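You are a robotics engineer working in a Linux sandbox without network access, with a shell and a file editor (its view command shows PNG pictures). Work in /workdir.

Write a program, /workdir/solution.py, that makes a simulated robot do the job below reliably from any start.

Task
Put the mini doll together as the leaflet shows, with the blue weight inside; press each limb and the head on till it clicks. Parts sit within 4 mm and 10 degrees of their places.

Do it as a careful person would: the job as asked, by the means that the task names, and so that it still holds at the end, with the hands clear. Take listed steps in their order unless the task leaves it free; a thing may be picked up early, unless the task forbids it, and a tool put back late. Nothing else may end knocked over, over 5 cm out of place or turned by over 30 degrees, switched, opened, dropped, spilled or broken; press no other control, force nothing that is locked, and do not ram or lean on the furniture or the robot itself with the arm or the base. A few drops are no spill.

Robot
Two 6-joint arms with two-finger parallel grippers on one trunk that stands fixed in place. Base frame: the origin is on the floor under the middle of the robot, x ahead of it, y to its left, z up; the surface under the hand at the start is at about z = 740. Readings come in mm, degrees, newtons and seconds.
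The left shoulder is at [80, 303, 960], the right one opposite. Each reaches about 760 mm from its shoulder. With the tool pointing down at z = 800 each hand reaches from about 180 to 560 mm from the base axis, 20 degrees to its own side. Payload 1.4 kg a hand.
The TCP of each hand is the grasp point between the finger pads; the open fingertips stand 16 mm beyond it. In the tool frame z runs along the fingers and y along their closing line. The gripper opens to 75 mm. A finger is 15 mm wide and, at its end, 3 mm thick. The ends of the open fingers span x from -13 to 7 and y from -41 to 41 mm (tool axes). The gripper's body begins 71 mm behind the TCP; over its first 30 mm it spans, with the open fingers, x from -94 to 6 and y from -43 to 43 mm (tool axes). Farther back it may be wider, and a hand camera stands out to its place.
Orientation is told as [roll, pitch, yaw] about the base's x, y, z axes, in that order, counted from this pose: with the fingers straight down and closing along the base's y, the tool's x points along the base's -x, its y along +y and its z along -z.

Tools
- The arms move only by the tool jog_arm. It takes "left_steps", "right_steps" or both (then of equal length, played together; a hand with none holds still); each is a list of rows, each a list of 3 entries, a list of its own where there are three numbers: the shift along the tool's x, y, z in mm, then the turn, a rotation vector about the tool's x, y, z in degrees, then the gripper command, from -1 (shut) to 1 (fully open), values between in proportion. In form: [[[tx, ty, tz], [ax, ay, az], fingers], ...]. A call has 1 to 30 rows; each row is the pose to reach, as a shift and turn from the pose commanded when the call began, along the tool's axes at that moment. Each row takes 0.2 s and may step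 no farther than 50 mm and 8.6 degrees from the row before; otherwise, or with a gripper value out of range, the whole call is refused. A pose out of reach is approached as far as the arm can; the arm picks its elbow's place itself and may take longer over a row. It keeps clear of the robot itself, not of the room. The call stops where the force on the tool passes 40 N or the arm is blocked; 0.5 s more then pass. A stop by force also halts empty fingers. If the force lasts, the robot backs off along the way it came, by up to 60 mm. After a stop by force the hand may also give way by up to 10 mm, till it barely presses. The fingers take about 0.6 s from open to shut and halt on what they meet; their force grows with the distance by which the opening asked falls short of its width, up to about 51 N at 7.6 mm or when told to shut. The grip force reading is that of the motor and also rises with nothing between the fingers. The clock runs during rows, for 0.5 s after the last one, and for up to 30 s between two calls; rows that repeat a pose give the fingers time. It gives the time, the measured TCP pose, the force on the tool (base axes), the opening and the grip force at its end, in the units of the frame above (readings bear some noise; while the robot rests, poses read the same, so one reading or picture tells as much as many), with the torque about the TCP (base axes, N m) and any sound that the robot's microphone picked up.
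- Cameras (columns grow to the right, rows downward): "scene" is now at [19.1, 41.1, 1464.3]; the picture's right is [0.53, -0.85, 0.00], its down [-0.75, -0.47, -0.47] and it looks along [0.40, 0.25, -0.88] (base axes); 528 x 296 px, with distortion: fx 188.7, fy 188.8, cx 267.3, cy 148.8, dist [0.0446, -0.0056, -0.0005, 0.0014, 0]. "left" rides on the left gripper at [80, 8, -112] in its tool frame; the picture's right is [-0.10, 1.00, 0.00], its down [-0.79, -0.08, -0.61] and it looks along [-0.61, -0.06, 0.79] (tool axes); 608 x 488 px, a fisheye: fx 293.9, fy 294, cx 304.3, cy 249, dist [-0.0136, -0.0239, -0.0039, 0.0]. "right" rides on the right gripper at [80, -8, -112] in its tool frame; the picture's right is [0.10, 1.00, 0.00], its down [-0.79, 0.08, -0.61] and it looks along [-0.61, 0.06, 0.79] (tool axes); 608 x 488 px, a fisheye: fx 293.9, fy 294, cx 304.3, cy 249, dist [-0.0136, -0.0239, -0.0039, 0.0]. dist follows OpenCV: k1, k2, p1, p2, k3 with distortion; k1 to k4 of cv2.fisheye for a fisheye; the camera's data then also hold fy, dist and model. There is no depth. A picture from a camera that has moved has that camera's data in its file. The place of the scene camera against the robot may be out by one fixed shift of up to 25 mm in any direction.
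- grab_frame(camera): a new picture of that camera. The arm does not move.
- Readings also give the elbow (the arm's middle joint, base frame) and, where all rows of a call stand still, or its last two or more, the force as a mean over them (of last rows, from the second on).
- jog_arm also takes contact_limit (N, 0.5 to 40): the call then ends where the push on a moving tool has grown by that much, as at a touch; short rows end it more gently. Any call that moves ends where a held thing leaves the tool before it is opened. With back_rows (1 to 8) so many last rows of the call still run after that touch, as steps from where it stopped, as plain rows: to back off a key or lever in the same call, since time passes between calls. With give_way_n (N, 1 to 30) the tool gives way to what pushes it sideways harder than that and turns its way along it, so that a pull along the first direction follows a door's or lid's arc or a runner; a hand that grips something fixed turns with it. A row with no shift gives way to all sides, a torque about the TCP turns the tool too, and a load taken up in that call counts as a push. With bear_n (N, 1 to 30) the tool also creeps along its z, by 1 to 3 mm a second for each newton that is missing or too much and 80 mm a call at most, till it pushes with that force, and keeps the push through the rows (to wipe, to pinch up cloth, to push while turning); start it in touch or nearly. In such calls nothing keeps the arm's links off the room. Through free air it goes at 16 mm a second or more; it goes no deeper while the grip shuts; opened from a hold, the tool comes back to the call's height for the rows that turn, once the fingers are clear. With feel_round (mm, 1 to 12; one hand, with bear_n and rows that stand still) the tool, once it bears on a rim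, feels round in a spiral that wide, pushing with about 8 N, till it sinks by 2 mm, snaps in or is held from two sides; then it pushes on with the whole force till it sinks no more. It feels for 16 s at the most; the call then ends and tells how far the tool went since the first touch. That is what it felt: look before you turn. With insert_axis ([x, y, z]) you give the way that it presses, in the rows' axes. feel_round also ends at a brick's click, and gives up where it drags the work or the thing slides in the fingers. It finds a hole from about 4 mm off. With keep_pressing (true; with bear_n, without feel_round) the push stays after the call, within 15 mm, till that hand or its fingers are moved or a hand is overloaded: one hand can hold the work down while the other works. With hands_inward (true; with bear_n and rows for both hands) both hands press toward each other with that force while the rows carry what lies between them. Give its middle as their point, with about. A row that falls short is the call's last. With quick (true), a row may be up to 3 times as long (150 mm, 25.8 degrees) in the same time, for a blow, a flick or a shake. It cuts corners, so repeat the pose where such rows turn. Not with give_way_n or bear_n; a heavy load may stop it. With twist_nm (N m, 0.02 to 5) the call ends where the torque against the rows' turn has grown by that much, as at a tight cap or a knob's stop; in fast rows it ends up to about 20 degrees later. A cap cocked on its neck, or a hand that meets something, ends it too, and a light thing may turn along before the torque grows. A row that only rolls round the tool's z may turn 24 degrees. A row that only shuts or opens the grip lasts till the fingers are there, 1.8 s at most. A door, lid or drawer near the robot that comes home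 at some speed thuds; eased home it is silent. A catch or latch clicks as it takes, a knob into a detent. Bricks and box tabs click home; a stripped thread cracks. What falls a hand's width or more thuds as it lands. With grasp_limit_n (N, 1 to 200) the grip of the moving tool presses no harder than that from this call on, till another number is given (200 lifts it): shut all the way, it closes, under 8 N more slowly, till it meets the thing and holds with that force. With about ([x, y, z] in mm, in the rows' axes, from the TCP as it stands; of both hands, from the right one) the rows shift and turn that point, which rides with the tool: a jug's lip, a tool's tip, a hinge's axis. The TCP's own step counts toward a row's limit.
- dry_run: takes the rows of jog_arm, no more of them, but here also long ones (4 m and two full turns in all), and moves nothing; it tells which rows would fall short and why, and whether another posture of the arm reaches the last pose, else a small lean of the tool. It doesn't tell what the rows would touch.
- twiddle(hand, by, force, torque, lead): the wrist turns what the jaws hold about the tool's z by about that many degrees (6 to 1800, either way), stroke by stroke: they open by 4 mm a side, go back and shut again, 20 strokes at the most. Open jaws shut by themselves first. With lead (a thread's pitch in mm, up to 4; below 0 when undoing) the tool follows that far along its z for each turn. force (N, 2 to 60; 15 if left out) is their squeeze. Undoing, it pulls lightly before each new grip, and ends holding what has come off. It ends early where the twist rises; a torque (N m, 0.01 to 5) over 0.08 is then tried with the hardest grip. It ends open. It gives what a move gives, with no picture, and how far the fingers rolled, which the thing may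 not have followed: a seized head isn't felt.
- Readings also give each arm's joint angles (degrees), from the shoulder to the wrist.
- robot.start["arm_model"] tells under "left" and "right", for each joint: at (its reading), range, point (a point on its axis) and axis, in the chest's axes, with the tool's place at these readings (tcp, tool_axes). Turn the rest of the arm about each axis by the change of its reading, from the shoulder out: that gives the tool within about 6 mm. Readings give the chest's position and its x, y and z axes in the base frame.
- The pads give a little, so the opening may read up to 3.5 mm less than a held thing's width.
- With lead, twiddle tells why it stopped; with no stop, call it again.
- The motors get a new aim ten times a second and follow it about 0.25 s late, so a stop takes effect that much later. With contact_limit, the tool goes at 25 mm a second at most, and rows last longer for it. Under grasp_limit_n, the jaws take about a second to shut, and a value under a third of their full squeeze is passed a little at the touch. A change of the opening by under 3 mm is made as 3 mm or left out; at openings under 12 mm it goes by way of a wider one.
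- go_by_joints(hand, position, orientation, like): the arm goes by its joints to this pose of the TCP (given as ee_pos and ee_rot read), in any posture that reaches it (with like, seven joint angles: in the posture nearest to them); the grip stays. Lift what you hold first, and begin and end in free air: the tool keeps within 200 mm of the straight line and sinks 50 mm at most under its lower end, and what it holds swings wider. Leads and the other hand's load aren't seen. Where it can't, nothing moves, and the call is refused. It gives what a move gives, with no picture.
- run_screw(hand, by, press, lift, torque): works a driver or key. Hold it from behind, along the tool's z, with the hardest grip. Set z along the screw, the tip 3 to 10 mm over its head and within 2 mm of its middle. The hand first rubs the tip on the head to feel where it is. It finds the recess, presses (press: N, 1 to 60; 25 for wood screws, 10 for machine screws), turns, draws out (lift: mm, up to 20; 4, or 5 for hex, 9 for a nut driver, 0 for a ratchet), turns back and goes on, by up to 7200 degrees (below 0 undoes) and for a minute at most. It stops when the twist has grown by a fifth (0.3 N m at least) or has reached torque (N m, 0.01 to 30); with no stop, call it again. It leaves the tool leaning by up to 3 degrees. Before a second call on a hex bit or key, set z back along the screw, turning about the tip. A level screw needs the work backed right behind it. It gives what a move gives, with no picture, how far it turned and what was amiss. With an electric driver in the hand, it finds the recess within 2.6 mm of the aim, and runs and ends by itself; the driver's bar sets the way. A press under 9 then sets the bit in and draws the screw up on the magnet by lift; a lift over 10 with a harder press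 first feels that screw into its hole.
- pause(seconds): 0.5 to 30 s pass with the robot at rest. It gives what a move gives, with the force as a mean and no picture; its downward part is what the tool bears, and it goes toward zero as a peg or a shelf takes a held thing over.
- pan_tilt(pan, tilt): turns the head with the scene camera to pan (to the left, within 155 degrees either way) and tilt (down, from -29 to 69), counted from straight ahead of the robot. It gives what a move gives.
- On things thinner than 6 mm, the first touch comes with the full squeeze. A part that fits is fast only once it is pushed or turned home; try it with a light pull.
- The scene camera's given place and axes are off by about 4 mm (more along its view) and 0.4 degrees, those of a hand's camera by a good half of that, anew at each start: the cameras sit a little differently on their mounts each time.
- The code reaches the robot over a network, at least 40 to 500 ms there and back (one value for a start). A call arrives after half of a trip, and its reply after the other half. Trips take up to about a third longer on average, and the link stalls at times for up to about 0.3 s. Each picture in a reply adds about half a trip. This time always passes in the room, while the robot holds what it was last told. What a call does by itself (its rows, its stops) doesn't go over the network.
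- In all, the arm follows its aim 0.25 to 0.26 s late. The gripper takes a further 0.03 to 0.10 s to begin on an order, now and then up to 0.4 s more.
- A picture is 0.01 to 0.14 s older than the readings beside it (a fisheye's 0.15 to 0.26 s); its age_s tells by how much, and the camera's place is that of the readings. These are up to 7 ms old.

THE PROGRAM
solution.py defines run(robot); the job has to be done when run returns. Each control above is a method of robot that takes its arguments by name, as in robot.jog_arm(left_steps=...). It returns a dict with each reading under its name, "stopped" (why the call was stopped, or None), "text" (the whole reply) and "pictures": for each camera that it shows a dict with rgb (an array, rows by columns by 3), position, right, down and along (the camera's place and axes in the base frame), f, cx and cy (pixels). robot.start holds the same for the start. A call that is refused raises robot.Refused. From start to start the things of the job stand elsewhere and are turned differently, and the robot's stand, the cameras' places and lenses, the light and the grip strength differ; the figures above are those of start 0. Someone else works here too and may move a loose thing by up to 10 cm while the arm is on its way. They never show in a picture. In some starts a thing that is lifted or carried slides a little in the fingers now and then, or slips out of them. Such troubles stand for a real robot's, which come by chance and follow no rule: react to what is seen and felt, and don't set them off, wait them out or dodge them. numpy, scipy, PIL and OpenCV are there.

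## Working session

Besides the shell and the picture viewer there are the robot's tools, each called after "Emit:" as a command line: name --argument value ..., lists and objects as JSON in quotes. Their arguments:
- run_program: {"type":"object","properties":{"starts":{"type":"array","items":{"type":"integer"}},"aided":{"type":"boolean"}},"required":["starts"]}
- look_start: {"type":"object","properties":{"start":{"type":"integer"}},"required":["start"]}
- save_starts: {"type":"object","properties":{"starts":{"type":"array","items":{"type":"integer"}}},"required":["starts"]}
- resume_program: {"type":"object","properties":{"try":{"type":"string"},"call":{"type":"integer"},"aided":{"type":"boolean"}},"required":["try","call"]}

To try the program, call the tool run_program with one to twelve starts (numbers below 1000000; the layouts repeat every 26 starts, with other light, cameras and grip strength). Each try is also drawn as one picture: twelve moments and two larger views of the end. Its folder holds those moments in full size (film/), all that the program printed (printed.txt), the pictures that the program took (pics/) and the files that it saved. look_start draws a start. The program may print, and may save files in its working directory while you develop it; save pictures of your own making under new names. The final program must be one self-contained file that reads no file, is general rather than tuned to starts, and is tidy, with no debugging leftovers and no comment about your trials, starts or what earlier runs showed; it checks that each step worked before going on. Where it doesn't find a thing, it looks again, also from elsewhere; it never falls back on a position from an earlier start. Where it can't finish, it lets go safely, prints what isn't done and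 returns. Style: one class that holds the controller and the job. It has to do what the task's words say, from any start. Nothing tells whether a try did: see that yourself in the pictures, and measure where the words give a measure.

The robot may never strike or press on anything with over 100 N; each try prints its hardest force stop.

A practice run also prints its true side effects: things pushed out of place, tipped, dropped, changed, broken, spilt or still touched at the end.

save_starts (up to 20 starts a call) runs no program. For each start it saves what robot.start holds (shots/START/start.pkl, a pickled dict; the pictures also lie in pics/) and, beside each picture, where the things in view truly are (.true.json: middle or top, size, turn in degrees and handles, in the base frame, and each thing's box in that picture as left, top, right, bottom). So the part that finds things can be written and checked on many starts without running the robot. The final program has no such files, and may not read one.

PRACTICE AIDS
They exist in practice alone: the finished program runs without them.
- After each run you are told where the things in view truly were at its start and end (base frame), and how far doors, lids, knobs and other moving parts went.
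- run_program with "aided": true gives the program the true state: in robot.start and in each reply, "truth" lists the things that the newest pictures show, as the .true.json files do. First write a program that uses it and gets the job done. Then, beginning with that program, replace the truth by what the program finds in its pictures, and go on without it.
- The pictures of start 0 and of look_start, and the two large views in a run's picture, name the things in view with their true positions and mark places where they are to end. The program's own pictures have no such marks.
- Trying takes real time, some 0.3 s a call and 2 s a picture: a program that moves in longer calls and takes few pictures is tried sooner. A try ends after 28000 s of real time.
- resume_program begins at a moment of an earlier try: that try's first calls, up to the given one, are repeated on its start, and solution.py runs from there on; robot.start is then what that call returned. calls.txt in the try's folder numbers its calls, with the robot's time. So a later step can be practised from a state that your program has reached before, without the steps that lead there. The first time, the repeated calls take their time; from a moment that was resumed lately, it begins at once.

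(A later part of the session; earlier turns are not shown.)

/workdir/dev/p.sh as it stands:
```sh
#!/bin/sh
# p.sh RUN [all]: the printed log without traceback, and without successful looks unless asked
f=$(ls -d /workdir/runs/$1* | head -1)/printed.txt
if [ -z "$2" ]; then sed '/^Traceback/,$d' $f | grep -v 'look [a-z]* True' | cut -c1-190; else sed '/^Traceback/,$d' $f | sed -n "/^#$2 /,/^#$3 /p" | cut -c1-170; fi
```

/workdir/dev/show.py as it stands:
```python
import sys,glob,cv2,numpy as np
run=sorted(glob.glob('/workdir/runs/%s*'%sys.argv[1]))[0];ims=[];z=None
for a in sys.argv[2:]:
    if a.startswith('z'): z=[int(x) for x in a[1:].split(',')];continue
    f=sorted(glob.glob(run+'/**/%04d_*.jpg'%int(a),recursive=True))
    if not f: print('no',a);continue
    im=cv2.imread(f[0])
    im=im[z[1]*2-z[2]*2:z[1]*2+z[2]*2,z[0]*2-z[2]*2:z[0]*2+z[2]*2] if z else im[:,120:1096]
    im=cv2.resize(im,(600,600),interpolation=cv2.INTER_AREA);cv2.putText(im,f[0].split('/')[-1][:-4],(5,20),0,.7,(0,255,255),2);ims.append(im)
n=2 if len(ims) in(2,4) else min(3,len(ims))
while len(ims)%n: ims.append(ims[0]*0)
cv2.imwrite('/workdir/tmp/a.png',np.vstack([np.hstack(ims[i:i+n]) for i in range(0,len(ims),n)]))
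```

```bash
cd /workdir; cat > dev/q.sh <<'EOF'
#!/bin/sh
# q.sh RUN: the main events of every start of a run
for d in /workdir/runs/$1*; do echo "== $d"; sed '/^Traceback/,$d' $d/printed.txt | grep -v -e ' look ' -e ' read ' -e ' settle ' -e 'heard: snap' -e ' picked ' -e ' put ' -e ' PUT ' -e ' HOLD' -e ' JOB '| sed 's/  */ /g; s/\.[0-9]*//g' | cut -c1-150 | tr '\n' ';' | sed 's/ at \[[^]]*\]//g'; echo; done
EOF
chmod +x dev/q.sh; dev/q.sh 036
```

```text
== /workdir/runs/036_start0
#8 FOUND weight [323 413 740 0 0 2] merit 0;#8 FOUND right arm [551 285 752 -6 -0 96] merit 0;#8 FOUND leg [408 247 754 -0 0 151] merit 0;#10 FOUND head [472 147 740 0 0 126] merit 0;#10 FOUND soother [269 143 740 -0 0 0] merit 0;#10 FOUND torso [353 125 740 -0 0 -61] merit 0;#10 FOUND left arm [578 65 752 5 1 -69] merit 0;#10 FOUND leg [ 422 -22 754 -0 -0 -168] merit 0;#28 PICK left torso tilt 32;#57 PICK left weight tilt 40;#95 done weight [-0 -0 -0 -0 0 0];#95 PICK left leg tilt 48;#146 pulse leg (8, 0) True ;#149 pulse leg (11, 0) True SNAP;#157 done leg [ 0 0 -0 0 0 0];#157 PICK left leg tilt 24;#187 PICK right leg tilt 48;#190 FOUND head [415 135 740 0 -0 105] merit 0;#243 pulse leg (8, 0) True ;#246 pulse leg (11, 0) True SNAP;#254 done leg [ 0 -0 0 -0 -0 -0 ];#254 PICK left right arm tilt 48;#266 STOPPED stopped in row 5 (left hand): the held thing left the tool; the commanded pose is now the measured one;#266 FORGET right arm;Setback: the right arm slipped out;#266 RECOVER [('assemble', 2137), ('assemble', 1931), ('pick', 2121), ('pick', 1776), ('check', 1399)];#272 FOUND right arm [544 282 751 21 12 84] merit 0;#272 PICK left left arm tilt 32;#299 PICK right left arm tilt 48;#347 pulse left arm (8, 0) True SNAP;#355 done left arm [ 0 0 0 0 0 -0];#355 PICK left right arm tilt 16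;#380 PICK left right arm tilt 48;#429 pulse right arm (8, 0) True SNAP;#437 done right arm [ 0 -0 0 -0 0 0];#437 PICK right head tilt 24;#483 pulse head (8, 0) True SNAP;#487 done head [ 0 0 -0 0 -0 0];#487 PICK left soother tilt -24;Setback: lost sight of the soother or of the doll;#518 RECOVER [('assemble', 2137), ('assemble', 1939), ('engage', 1871), ('watch', 2126), ('watch', 1837)];#521 PICK left soother tilt 63;Setback: the soother won't enter;#621 RECOVER [('assemble', 2137), ('assemble', 1939), ('engage', 1882)];#624 PICK left soother tilt 58;Setback: lost sight of the soother or of the doll;#636 RECOVER [('assemble', 2137), ('assemble', 1937), ('watch', 2126), ('watch', 1837)];#638 PICK left soother tilt 66;#652 PICK right soother tilt -16;#688 done soother [ 0 -0 0 -0 -0 0];
== /workdir/runs/036_start1
#10 FOUND weight [443 51 740 -0 0 -1] merit 0;#10 FOUND head [ 680 -134 740 -0 -0 127] merit 0;#10 FOUND soother [625 50 740 0 -0 0] merit 0;#10 FOUND right arm [496 261 752 -6 -5 168] merit 0;#10 FOUND leg [ 634 -21 754 0 -0 -114] merit 0;#10 FOUND leg [ 354 151 754 1 0 -106] merit 0;#12 FOUND left arm [525 55 752 4 2 -46] merit 0;#12 FOUND torso [473 119 740 -0 0 56] merit 0;#28 PICK left torso tilt 24;#53 PICK left weight tilt 16;#114 done weight [ 0 0 -0 0 -1 0];#114 PICK right leg tilt 48;#167 pulse leg (8, 0) True SNAP;#175 done leg [ 0 0 -0 -0 0 -0];#175 PICK right leg tilt 32;#202 PICK left leg tilt 48;#256 pulse leg (8, 0) True SNAP;#264 done leg [ 0 0 0 -0 -0 0];#264 PICK left right arm tilt 48;Setback: the right arm doesn't show in the hand;#278 RECOVER [('assemble', 2137), ('assemble', 1931), ('pick', 2121), ('pick', 1775), ('inspect', 1767)];#280 PICK left right arm tilt 48;#311 pulse right arm (8, 0) True SNAP;#319 done right arm [ 0 -0 -0 0 -0 0];#319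 PICK left left arm tilt 16;#349 PICK right left arm tilt 44;#402 pulse left arm (8, 0) True SNAP;#410 done left arm [ 1 0 0 0 -0 -0];#410 PICK right head tilt 44;#442 pulse head (8, 0) True SNAP;#446 done head [-0 0 -0 -0 -0 0 ];#446 PICK right soother tilt 40;#476 PICK left soother tilt -24;Setback: no room to take the soother;#482 RECOVER [('assemble', 2137), ('assemble', 1931), ('pick', 2121), ('pick', 1773), ('grip', 1751)];#484 PICK left soother tilt -24;Setback: lost sight of the soother or of the doll;#507 RECOVER [('assemble', 2137), ('assemble', 1937), ('watch', 2126), ('watch', 1837)];#509 PICK left soother tilt 65;Setback: lost sight of the soother or of the doll;#521 RECOVER [('assemble', 2137), ('assemble', 1937), ('watch', 2126), ('watch', 1837)];#523 PICK left soother tilt 66;#536 PICK left soother tilt -24;Setback: the soother doesn't show in the hand;#557 RECOVER [('assemble', 2137), ('assemble', 1933), ('inspect', 1767)];#559 PICK left soother tilt 65;#572 PICK left soother tilt -24;#600 done soother [ 0 0 0 0 0 -0 ];
== /workdir/runs/036_start16
#8 FOUND weight [490 353 740 0 -0 -1] merit 0;#8 FOUND leg [471 277 754 1 0 172] merit 0;#10 FOUND head [ 463 -138 740 0 -0 -49] merit 0;#10 FOUND torso [421 119 740 -0 0 -45] merit 0;#10 FOUND left arm [583 -8 752 6 1 -74] merit 0;#10 FOUND leg [482 -51 754 -0 0 173] merit 0;#12 FOUND right arm [616 132 752 -5 -1 107] merit 0;#12 FOUND soother [ 526 -248 740 -0 -0 0] merit 0;#28 PICK left torso tilt 24;#30 FORGET torso;#30 FOUND torso [350 111 740 0 -0 -41] merit 0;Setback: the torso has moved;#30 RECOVER [('prepare', 2129), ('prepare', 1717), ('place_doll', 1684), ('move', 1629), ('pick', 2121), ('pick', 1773), ('grip', 1747), ('find_in_pla;#32 PICK left torso tilt 24;#59 PICK left weight tilt 16;Setback: the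 weight doesn't show in the hand;#74 RECOVER [('assemble', 2137), ('assemble', 1931), ('pick', 2121), ('pick', 1775), ('inspect', 1767)];#76 PICK left weight tilt 16;#88 jog_arm ['left hand out of reach, approached as far as the arm can: row 3 (row 3: the arm would meet the other arm; short by 5 mm and 1 degrees)'];Setback: the left hand was stopped;#88 RECOVER [('assemble', 2137), ('assemble', 1939), ('engage', 1869), ('check', 1401)];#90 jog_arm ['left hand out of reach, approached as far as the arm can: row 2 (row 2: the arm would meet the other arm; short by 5 mm and 0 degrees)'];#90 PICK left weight tilt 16;#103 PICK left weight tilt 16;#120 jog_arm ['right hand out of reach, approached as far as the arm can: row 16 (row 16: the arm would meet the other arm; short by 39 mm and 6 degre;Setback: the right hand was stopped;#120 RECOVER [('assemble', 2137), ('assemble', 1936), ('observe', 1847), ('travel', 1392), ('check', 1401)];#121 PICK left weight tilt 15;#140 PICK left weight tilt 24;#152 STOPPED stopped in row 6 (left hand): the held thing left the tool; the commanded pose is now the measured one;#152 FORGET weight;Setback: the weight slipped out;#152 RECOVER [('assemble', 2137), ('assemble', 1931), ('pick', 2121), ('pick', 1776), ('check', 1399)];#158 FOUND weight [ 487 167 821 -155 -91 -0] merit 0;Setback: no way to move the weight;#158 RECOVER [('prepare', 2129), ('prepare', 1724), ('restage', 1649)];Setback: no way to move the weight;#160 RECOVER [('prepare', 2129), ('prepare', 1724), ('restage', 1649)];Setback: no way to move the weight;#161 RECOVER [('prepare', 2129), ('prepare', 1724), ('restage', 1649)];Setback: no way to move the weight;#162 RECOVER [('prepare', 2129), ('prepare', 1724), ('restage', 1649)];Setback: no way to move the weight;#163 RECOVER [('prepare',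 2129), ('prepare', 1724), ('restage', 1649)];Setback: no way to move the weight;#164 RECOVER [('prepare', 2129), ('prepare', 1724), ('restage', 1649)];Not fitted: weight, leg, leg, left arm, right arm, head, soother;
== /workdir/runs/036_start24
#8 FOUND head [ 603 265 740 0 0 -140] merit 0;#8 FOUND weight [389 337 740 0 -0 0] merit 0;#8 FOUND right arm [609 355 752 -7 -3 129] merit 0;#8 FOUND torso [476 192 740 0 -0 58] merit 0;#8 FOUND leg [ 510 285 754 -0 -0 -175] merit 0;#10 FOUND left arm [495 68 752 6 1 -96] merit 0;#10 FOUND leg [ 537 -21 754 -0 -0 -171] merit 0;#12 FOUND soother [602 126 740 0 -0 -0] merit 0;#28 PICK left torso tilt 24;#57 PICK left weight tilt 16;#103 done weight [ 0 0 0 0 -0 0];#103 PICK right leg tilt 48;#156 pulse leg (8, 0) True SNAP;#164 done leg [ 0 0 -0 -1 0 -0];#164 PICK left leg tilt 48;#221 pulse leg (8, 0) True SNAP;#229 done leg [ 0 -0 -0 -0 -0 0];#229 PICK left right arm tilt 48;#315 pulse right arm (8, 0) True ;#318 pulse right arm (11, 0) True SNAP;#326 done right arm [ 0 -0 -0 -0 0 -0];#326 PICK right left arm tilt 48;#379 pulse left arm (8, 0) True SNAP;#387 done left arm [ 1 0 0 0 0 -1];#387 PICK left head tilt 16;#427 pulse head (8, 0) True ;#430 pulse head (11, 0) True SNAP;#434 done head [ 0 -0 -0 -0 -0 0];#434 PICK left soother tilt -24;#437 FORGET soother;#437 FOUND soother [623 91 740 -0 -0 0] merit 0;Setback: no room to take the soother;#437 RECOVER [('assemble', 2137), ('assemble', 1931), ('pick', 2121), ('pick', 1773), ('grip', 1751)];#439 STOPPED stopped in row 9 (left hand): the force on the tool passed its limit at 40 N (the readings are from after the stop); the commanded pose i;#439 PICK left soother tilt 32;#441 FORGET soother;#441 FOUND soother [613 101 740 -0 -0 -0] merit 0;#443 FORGET soother;#443 FOUND soother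 [603 106 740 0 0 -0] merit 0;Setback: the fingers missed the soother;#454 RECOVER [('prepare', 2129), ('prepare', 1724), ('restage', 1648), ('move', 1629), ('pick', 2121), ('pick', 1773), ('grip', 1757)];#458 PICK left soother tilt -32;#460 FORGET soother;#460 FOUND soother [593 111 740 0 0 -0] merit 0;Setback: the soother won't enter;#575 RECOVER [('assemble', 2137), ('assemble', 1939), ('engage', 1882)];#578 PICK left soother tilt 64;#596 PICK left soother tilt -16;Setback: the soother doesn't show in the hand;#617 RECOVER [('assemble', 2137), ('assemble', 1933), ('inspect', 1767)];#618 PICK left soother tilt 71;#632 PICK left soother tilt -32;Setback: lost sight of the soother or of the doll;#661 RECOVER [('assemble', 2137), ('assemble', 1937), ('watch', 2126), ('watch', 1837)];#663 PICK left soother tilt 52;#682 PICK left soother tilt -24;Setback: the soother doesn't show in the hand;#700 RECOVER [('assemble', 2137), ('assemble', 1931), ('pick', 2121), ('pick', 1775), ('inspect', 1767)];#702 PICK left soother tilt -23;#719 PICK left soother tilt -24;#771 done soother [-0 0 0 1 0 -0 ];
== /workdir/runs/036_start4
#8 FOUND right arm [543 298 752 -6 0 93] merit 0;#8 FOUND weight [654 251 740 -0 0 -1] merit 0;#8 FOUND torso [409 404 740 -0 0 -43] merit 0;#8 FOUND leg [ 419 262 754 -0 -0 -153] merit 0;#10 FOUND head [515 108 740 -0 0 -36] merit 0;#12 FOUND soother [583 14 740 -0 -0 0] merit 0;#14 FOUND left arm [ 662 103 752 5 -0 -111] merit 0;#14 FOUND leg [ 464 -11 754 -1 -1 -153] merit 0;#28 PICK left torso tilt 32;#56 PICK left weight tilt 40;#100 done weight [-0 0 -0 1 0 -0];#100 PICK left leg tilt 48;#157 pulse leg (8, 0) True SNAP;#165 done leg [0 0 0 0 0 0];#165 PICK right leg tilt 48;#211 pulse leg (8, 0) True SNAP;#219 done leg [ 0 -0 0 -0 0 -0];#219 PICK left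 left arm tilt 32;#249 PICK right left arm tilt 44;#298 pulse left arm (8, 0) True SNAP;#306 done left arm [ 0 -0 -0 -0 -0 -0];#306 PICK left right arm tilt 24;#332 PICK left right arm tilt 48;Setback: the right arm doesn't show in the hand;#349 RECOVER [('assemble', 2137), ('assemble', 1933), ('inspect', 1767)];#351 PICK left right arm tilt 46;#361 STOPPED stopped in row 13 (left hand): the force on the tool passed its limit at 40 N (the readings are from after the stop); the commanded pose ;Setback: the left hand was stopped;#361 RECOVER [('assemble', 2137), ('assemble', 1939), ('engage', 1869), ('check', 1401)];#365 PICK left right arm tilt 10;#383 PICK left right arm tilt 44;#430 pulse right arm (8, 0) True ;#433 pulse right arm (11, 0) True ;#448 pulse right arm (14, 0) True SNAP;#457 done right arm [ 1 -0 0 -0 -0 0];#457 PICK left head tilt 44;#494 pulse head (8, 0) True SNAP;#498 done head [ 0 -0 -0 -0 -0 0 ];#498 PICK left soother tilt 32;#529 PICK left soother tilt -24;Setback: lost sight of the soother or of the doll;#571 RECOVER [('assemble', 2137), ('assemble', 1939), ('engage', 1877), ('watch', 2126), ('watch', 1837)];#574 PICK left soother tilt 86;Setback: the soother won't enter;#670 RECOVER [('assemble', 2137), ('assemble', 1939), ('engage', 1882)];#673 PICK left soother tilt 59;#705 done soother [ 0 0 0 0 -0 -0 ];
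== /workdir/runs/036_start8
#8 FOUND weight [529 341 740 -0 0 -1] merit 0;#8 FOUND leg [ 547 287 754 1 -0 -167] merit 0;#10 FOUND head [ 651 -171 740 -0 0 -109] merit 0;#10 FOUND soother [425 64 740 0 -0 -2] merit 0;#10 FOUND torso [384 167 740 0 0 11] merit 0;#10 FOUND leg [547 43 754 0 0 169] merit 0;#12 FOUND right arm [632 131 752 -6 -1 102] merit 0;#12 FOUND left arm [ 664 52 752 5 -1 -108] merit 0;#28 PICK left torso tilt 24;#55 PICK left weight tilt 16;#91 done weight [ 0 0 0 1 -0 -0];#91 PICK right leg tilt 48;#165 pulse leg (8, 0) True SNAP;#173 done leg [ 0 0 0 1 0 -0];#173 PICK left leg tilt 48;#230 pulse leg (8, 0) True SNAP;#238 done leg [ 0 0 0 -0 -0 0 ];#238 PICK left right arm tilt 48;#282 pulse right arm (8, 0) True SNAP;#290 done right arm [ 0 -0 0 -1 0 0];#290 PICK left left arm tilt 40;#320 PICK right left arm tilt 48;#366 pulse left arm (8, 0) True SNAP;#374 done left arm [ 0 0 -0 0 0 -0];#374 PICK right head tilt 32;#403 PICK left head tilt 16;#438 pulse head (8, 0) True SNAP;#442 done head [-0 0 -0 0 -0 0];#442 PICK right soother tilt -24;Setback: lost sight of the soother or of the doll;#475 RECOVER [('assemble', 2137), ('assemble', 1939), ('engage', 1871), ('watch', 2126), ('watch', 1837)];#478 PICK right soother tilt 65;Setback: lost sight of the soother or of the doll;#516 RECOVER [('assemble', 2137), ('assemble', 1939), ('engage', 1877), ('watch', 2126), ('watch', 1837)];#519 PICK right soother tilt 69;Setback: lost sight of the soother or of the doll;#535 RECOVER [('assemble', 2137), ('assemble', 1939), ('engage', 1871), ('watch', 2126), ('watch', 1837)];Setback: no way to move the soother;#538 RECOVER [('prepare', 2129), ('prepare', 1714), ('restage', 1649)];Setback: no way to move the soother;#539 RECOVER [('prepare', 2129), ('prepare', 1714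), ('restage', 1649)];Setback: no way to move the soother;#540 RECOVER [('prepare', 2129), ('prepare', 1714), ('restage', 1649)];Setback: no way to move the soother;#541 RECOVER [('prepare', 2129), ('prepare', 1714), ('restage', 1649)];Setback: no way to move the soother;#542 RECOVER [('prepare', 2129), ('prepare', 1714), ('restage', 1649)];Setback: no way to move the soother;#543 RECOVER [('prepare', 2129), ('prepare', 1714), ('restage', 1649)];Setback: no way to move the soother;#544 RECOVER [('prepare', 2129), ('prepare', 1714), ('restage', 1649)];Setback: no way to move the soother;#545 RECOVER [('prepare', 2129), ('prepare', 1714), ('restage', 1649)];#546 RECOVER [];#547 RECOVER [];#548 RECOVER [];Not fitted: soother;
```

```bash
cd /workdir; dev/p.sh 036_start0 487 560 | sed 's/leg:[^ ]* //g; s/lefta:[^ ]* //; s/right:[^ ]* //' ; python3 dev/show.py 036_start0 z304,190,110 503 506 510 511 514 515
```

```text
#487 look right True torso:0.87/147/0 head:0.95/187/0 !right:0.69/23/0
#487 done head [ 0.01  0.26 -0.44  0.5  -0.09  0.22]
#487 JOB soother
#487 PICK left soother at [275.47 146.72 740.88   0.     0.07  -1.01] tilt -24
#491 look left True torso:0.68/87/1 sooth:0.89/78/3
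#493 look left True sooth:0.83/97/0
#495 look left True sooth:0.75/111/0
#497 look left True sooth:0.94/122/1
#501 look left True sooth:0.82/41/0
#502 picked 10.9 [-0.23 -0.12 -0.14 -0.61  0.53 -0.4 ]
#504 look left True torso:0.92/225/6 head:0.95/215/0 sooth:0.89/40/0
#505 look left True torso:0.92/234/0 head:0.95/211/0 sooth:0.90/40/0
#509 look right True torso:0.99/89/0 head:0.96/279/0 sooth:0.83/70/0
#510 look left True torso:0.88/211/0 head:0.96/154/0 sooth:0.86/36/0
#510 read [ -6.49 -10.86  23.38] seen [ -7.12 -10.98  23.93   0.53   2.44   0.15] F [-1.2 -0.2  1.1]
#513 look right False torso:0.98/89/0 head:0.96/279/0 !sooth:0.46/53/0
#514 look left True torso:0.89/245/0 head:0.93/137/0 sooth:0.74/36/0
#515 look right False torso:0.99/88/0 head:0.97/279/0 !sooth:0.42/53/0
#516 look left True torso:0.89/244/0 head:0.93/137/0 sooth:0.74/36/0
#517 look right False torso:0.99/88/0 head:0.96/279/0 !sooth:0.48/49/1
#518 look left True torso:0.89/244/0 head:0.93/136/0 sooth:0.70/36/0
Setback: lost sight of the soother or of the doll
#518 RECOVER [('assemble', 2137), ('assemble', 1939), ('engage', 1871), ('watch', 2126), ('watch', 1837)]
#521 JOB soother
#521 PICK left soother at [ 418.86 -120.6   928.46  -88.05  -59.66   94.97] tilt 63
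#523 picked 10.9 [-0. -0.  0.  0.  0.  0.]
#525 look left True torso:0.90/218/0 head:0.94/230/0 sooth:0.85/41/0
#526 look left True torso:0.89/227/0 head:0.94/226/0 sooth:0.82/40/0
#529 look right True torso:0.86/141/0 head:0.98/257/0 sooth:0.57/53/0
#530 look left True torso:0.88/223/0 head:0.96/158/0 sooth:0.93/37/0
#530 read [ -6.64 -10.97  24.34] seen [ -6.65 -11.45  24.89   0.65  -1.98   2.24] F [-0.6 -0.5  1.2]
#533 look right False torso:0.88/141/0 head:0.98/256/0 !sooth:0.62/40/0
#534 look left True torso:0.87/239/2 head:0.90/137/0 sooth:0.69/36/0
#535 look right False torso:0.85/146/0 head:0.98/257/0 !sooth:0.52/46/0
#536 look left True torso:0.86/235/0 head:0.90/137/0 sooth:0.68/37/0
#537 look right True torso:0.83/140/0 head:0.98/256/0 sooth:0.83/44/0
#538 look left False torso:0.87/238/0 head:0.91/137/0 !sooth:0.62/35/0
#538 read [1.25 0.06 3.12] seen [ 1.35  0.4   2.36 -1.14 -3.98 -0.91] F [-2.   2.2  0.6]
#540 look right True torso:0.84/152/0 head:0.97/256/0 sooth:0.70/37/3
#541 look left True torso:0.86/240/0 head:0.94/137/0 sooth:0.73/36/0
#541 read [-1.02  0.63 -0.42] seen [ 0.67  1.49  3.16  1.99 -2.82 -6.61] F [ 0.7 -3.2 -0.5]
#544 look right True torso:0.84/140/2 head:0.98/250/4 sooth:0.56/48/0
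#545 look left False torso:0.85/230/2 head:0.90/144/0 !sooth:0.68/31/0
#545 read [ 0.39 -0.29  4.45] seen [-1.75 -1.17  3.1   0.58 -2.3  -1.58] F [-2.   3.3  1.1]
#547 look right False torso:0.85/154/0 head:0.98/257/1 !sooth:0.39/52/0
#548 look left False torso:0.83/244/0 head:0.93/144/0 !sooth:0.79/30/0
#549 look right True torso:0.84/154/0 head:0.98/260/0 sooth:0.76/45/0
#550 look left False torso:0.85/242/0 head:0.93/145/0 !sooth:0.67/34/0
#550 read [-2.47 -1.15 -0.26] seen [-0.33 -0.05  3.43  0.33 -3.55 -0.52] F [-0.1 -2.9 -1. ]
#553 look right True torso:0.88/154/1 head:0.98/254/2 sooth:0.64/50/0
#554 look left True torso:0.80/237/0 head:0.94/142/0 sooth:0.81/32/0
#554 read [0.69 0.96 4.92] seen [ 0.07  0.56  4.54  1.98 -1.23 -3.25] F [-2.3  2.2  0.9]
#556 look right False torso:0.82/151/0 head:0.94/264/2 !sooth:0.44/46/1
#557 look left True torso:0.79/229/1 head:0.94/141/0 sooth:0.85/31/0
#558 look right True torso:0.83/154/0 head:0.98/258/0 sooth:0.56/45/0
#559 look left True torso:0.78/236/0 head:0.94/141/0 sooth:1.01/34/0
#559 read [-1.46  2.08 -0.1 ] seen [ 0.32  3.77  5.73 -3.17  3.32  0.14] F [-1.7 -0.5  1.7]
#562 look right True torso:0.83/148/2 head:0.99/255/2 sooth:0.69/45/1
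#563 look left True torso:0.81/229/1 head:0.94/152/0 sooth:1.05/33/0
#563 read [-0.18 -1.2   6.36] seen [-1.07 -0.9   5.19 -0.3   0.52  1.98] F [-2.1  1.3  1.1]
#565 look right True torso:0.84/143/0 head:0.94/264/3 sooth:0.85/36/0
#566 look left True torso:0.82/231/1 head:0.95/142/0 sooth:0.91/34/0
#566 read [-0.24 -0.51 -0.14] seen [ 1.22  1.38  4.89 -1.37  0.68 -0.81] F [-2.6  2.3  0.4]
#569 look right True torso:0.78/149/1 head:0.95/261/2 sooth:0.65/46/1
#570 look left True torso:0.83/229/1 head:0.94/144/0 sooth:0.85/35/0
#570 read [1.46 0.06 4.53] seen [ 1.11  0.73  4.4  -0.87 -0.68  0.95] F [-2.3  2.5  0.7]
#572 look right True torso:0.83/145/1 head:0.94/266/4 sooth:0.89/35/1
#573 look left True torso:0.85/239/1 head:0.95/152/0 sooth:0.86/33/0
#573 read [ 0.25 -3.1  -1.61] seen [ 1.04  0.81  4.94 -1.55  0.87 -0.73] F [-1.3 -0.2 -2. ]
#576 look right True torso:0.80/148/0 head:0.98/252/2 sooth:0.60/43/3
#577 look left True torso:0.85/232/0 head:0.95/164/0 sooth:0.81/34/0
#577 read [-1.45 -4.2   4.57] seen [-0.95 -4.68  3.63  1.69 -3.84  0.21] F [-2.7  1.8  1. ]
#580 look right True torso:0.79/143/3 head:0.96/254/4 sooth:0.84/39/0
#581 look left True torso:0.84/238/1 head:0.97/162/0 sooth:0.94/33/0
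#581 read [-2.05 -1.19  4.68] seen [-3.5  -1.16  4.18  0.89 -0.48 -0.29] F [-2.1  2.7  0.2]
#584 look right True torso:0.79/152/6 head:0.97/254/6 sooth:0.72/45/0
#585 look left True torso:0.83/236/0 head:0.97/154/0 sooth:0.98/30/0
#585 read [0.02 0.14 5.61] seen [-0.9  -0.89  4.    0.99 -0.94 -0.77] F [-2.5  1.5  1.3]
#587 look right False torso:0.88/159/3 head:0.89/258/4 !sooth:0.16/37/0
#588 look left True torso:0.81/236/2 head:0.96/152/0 sooth:1.00/32/0
#589 look right True torso:0.88/156/0 head:0.96/254/0 sooth:0.95/41/0
#590 look left True torso:0.80/230/0 head:0.95/156/0 sooth:0.94/32/0
#590 read [-1.25 -1.69 -2.97] seen [ 0.31  0.94  2.93 -3.21  4.16  0.05] F [-1.4  0.2  1. ]
#593 look right True torso:0.59/151/6 head:0.96/257/13 sooth:0.70/49/0
#594 look left True torso:0.82/231/0 head:0.91/144/2 sooth:0.80/34/0
#594 read [2.56 0.35 5.08] seen [ 1.1   0.84  3.76  0.65 -2.78 -0.82] F [-2.   2.3  0.8]
#596 look right False torso:0.87/164/2 head:0.92/255/4 !sooth:0.40/45/1
#597 look left True torso:0.81/240/2 head:0.96/157/0 sooth:0.93/33/0
#598 look right True torso:0.88/164/0 head:0.98/259/0 sooth:0.89/46/0
#599 look left True torso:0.82/235/0 head:0.95/157/0 sooth:0.92/33/0
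#599 read [-0.22 -2.   -3.14] seen [ 0.64  1.16  2.29 -2.03  0.89 -1.87] F [-1.   0.   1.4]
#602 look right True torso:0.81/164/0 head:0.93/258/1 sooth:0.67/48/0
#603 look left True torso:0.86/217/1 head:0.94/160/0 sooth:1.01/33/0
#603 read [ 0.83 -1.42  2.99] seen [ 0.85  0.05  4.16 -2.5  -0.8  -0.28] F [-1.8  1.9  0.6]
#605 look right False torso:0.83/166/2 head:0.91/255/4 !sooth:0.15/38/0
#606 look left True torso:0.84/241/2 head:0.96/164/0 sooth:1.04/34/0
#607 look right True torso:0.84/167/0 head:0.97/257/0 sooth:0.76/43/0
#608 look left True torso:0.85/237/0 head:0.95/166/0 sooth:1.08/34/0
#608 read [ 0.17 -2.16 -3.9 ] seen [ 0.79  1.34  2.65 -4.47  1.15 -0.57] F [-3.9  1.1  1.1]
#611 look right True torso:0.67/167/5 !head:0.09/254/0 !sooth:0.58/49/0
#612 look left True torso:0.84/234/5 head:0.84/142/4 sooth:1.06/35/0
#612 read [ 4.11 -0.04  5.99] seen [ 1.51  1.39  4.32  0.76 -0.57 -1.15] F [-4.4  3.5 -0.8]
#614 look right True torso:0.86/156/0 head:0.97/252/0 !sooth:0.89/41/1
#615 look left True torso:0.89/225/1 head:0.95/145/0 sooth:1.04/36/0
#615 read [0.38 1.34 0.94] seen [ 1.47  2.03  3.32 -1.22 -0.89  0.1 ] F [-5.4  3.   0.5]
#618 look right False torso:0.73/148/10 head:0.97/251/14 !!sooth:0.40/46/0
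#619 look left True torso:0.89/241/1 head:0.95/163/0 sooth:1.13/33/0
#620 look right True torso:0.84/157/0 head:1.00/250/0 !sooth:0.69/39/0
#621 look left True torso:0.88/239/0 head:0.96/163/0 sooth:1.15/33/0
#621 read [-1.22 -2.74  6.43] seen [-2.74 -4.4   2.51  0.84  0.11  0.3 ] F [-5.9  4.4  0.4]
Setback: the soother won't enter
#621 RECOVER [('assemble', 2137), ('assemble', 1939), ('engage', 1882)]
#624 JOB soother
#624 PICK left soother at [ 446.68 -117.49  947.8   -82.35  -40.48   92.9 ] tilt 58
#625 picked 10.9 [-0. -0.  0.  0.  0.  0.]
#627 look left True torso:0.94/221/12 head:0.98/265/4 sooth:0.99/41/0
#628 look left True torso:0.94/209/0 head:0.98/268/0 sooth:0.96/41/0
#631 look right False torso:0.99/96/2 head:0.95/264/0 !sooth:0.52/79/1
#632 look left True torso:0.85/226/0 head:0.97/170/0 sooth:0.95/36/0
#633 look right False torso:0.99/96/0 head:0.94/269/0 !sooth:0.40/66/0
#634 look left True torso:0.83/221/0 head:0.98/174/0 sooth:0.93/36/0
#635 look right False torso:0.99/96/0 head:0.96/266/0 !sooth:0.50/42/1
#636 look left True torso:0.82/221/0 head:0.97/175/0 sooth:0.97/38/0
Setback: lost sight of the soother or of the doll
#636 RECOVER [('assemble', 2137), ('assemble', 1937), ('watch', 2126), ('watch', 1837)]
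#638 PICK left soother at [ 426.09 -105.14  945.27  -83.24  -56.96   75.59] tilt 66
#639 picked 10.9 [-0.  0.  0.  0.  0.  0.]
#639 PUT [335.41 -97.   740.     0.     0.   -58.33]
#642 look left True torso:0.87/183/3 sooth:0.99/42/0
#644 look left True sooth:0.99/42/0
#650 look left True sooth:0.86/119/2
#652 look left True torso:0.84/187/1 sooth:0.90/77/0
#652 put [ 4.9   2.26  0.73 -0.14  0.56  7.  ]
#652 JOB soother
#652 PICK right soother at [339.91 -99.98 740.73   0.16   0.58 -51.33] tilt -16
#656 look right True torso:0.85/182/1 head:0.98/91/1 sooth:0.92/79/0
#658 look right True torso:0.85/226/0 sooth:0.90/98/0
#660 look right True torso:0.82/236/0 sooth:0.88/112/0
#662 look right True sooth:0.87/120/0
#668 look right True sooth:0.91/61/0
#669 picked 10.9 [ 2.13 -0.64  0.47 -0.16 -0.84 -0.57]
#672 look right True torso:0.90/214/1 head:0.96/228/1 sooth:0.80/60/0
#673 look right True torso:0.94/212/0 head:0.96/232/0 sooth:0.81/61/0
#676 look left True torso:0.87/158/0 head:0.95/258/0 sooth:0.61/51/0
#677 look right True torso:0.87/227/0 head:0.95/179/0 sooth:0.88/61/0
#677 read [-9.1   4.35 25.16] seen [-9.21  4.34 25.61  1.03 -4.83  0.43] F [-0.1  0.5  1.3]
#680 look left False torso:0.89/166/0 head:0.95/264/0 !sooth:0.48/49/0
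#681 look right True torso:0.80/225/0 head:0.96/165/0 sooth:0.77/59/0
#682 look left True torso:0.90/169/0 head:0.94/265/0 sooth:0.78/48/1
#683 look right True torso:0.78/234/0 head:0.94/167/0 sooth:0.66/58/0
#683 read [ 1.56 -1.54  4.21] seen [ 0.95 -0.46  2.98 -2.57 -2.77 -1.11] F [-1.3 -0.1  0.7]
#684 jog_arm ['heard: snap']
#686 look right True torso:0.80/246/4 head:0.89/183/0 sooth:0.60/104/0
#688 look right True torso:0.94/86/0 head:0.97/257/0 sooth:0.83/111/0
#688 done soother [ 0.78 -0.36  0.58 -0.38 -0.06  0.01]
#691 look left True torso:0.94/198/3 head:0.98/257/0 sooth:0.84/103/0
The doll is put together.
no 503
no 506
no 511
```

```bash
cd /workdir; ls; wc -l src/*.py; ls runs | tail -12; cat build.sh; cat resume.sh
```

```text
build.sh
dbg
dev
old
pics
resume.sh
runs
shots
solution.py
src
start0
tmp
   212 src/a_geometry.py
   201 src/b_models.py
   296 src/c_vision.py
   135 src/d_plan.py
    37 src/e12.py
    74 src/e9.py
   454 src/k_core.py
   192 src/l_room.py
   237 src/m_plan.py
   234 src/n_skills.py
    67 src/o_run.py
   120 src/x_dev.py
     3 src/z_blob.py
  2262 total
030_start10
031_start10
032_start10
033_start10
034_start10
035_start10
036_start0
036_start1
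036_start16
036_start24
036_start4
036_start8
#!/bin/sh
cd /workdir/src; cat [a-w]_*.py "$@" > ../solution.py
#!/bin/sh
# resume.sh RUN STATE files...
r=$(ls -d runs/$1* | head -1); f=$(find $r -name "$2.pkl" | head -1); shift; shift
python3 -c "import base64,zlib;print('\nimport base64,zlib\nBLOB=zlib.decompress(base64.b64decode(%r))'%base64.b64encode(zlib.compress(open('$f','rb').read())).decode())" > src/z_blob.py
./build.sh x_dev.py z_blob.py "$@"
```

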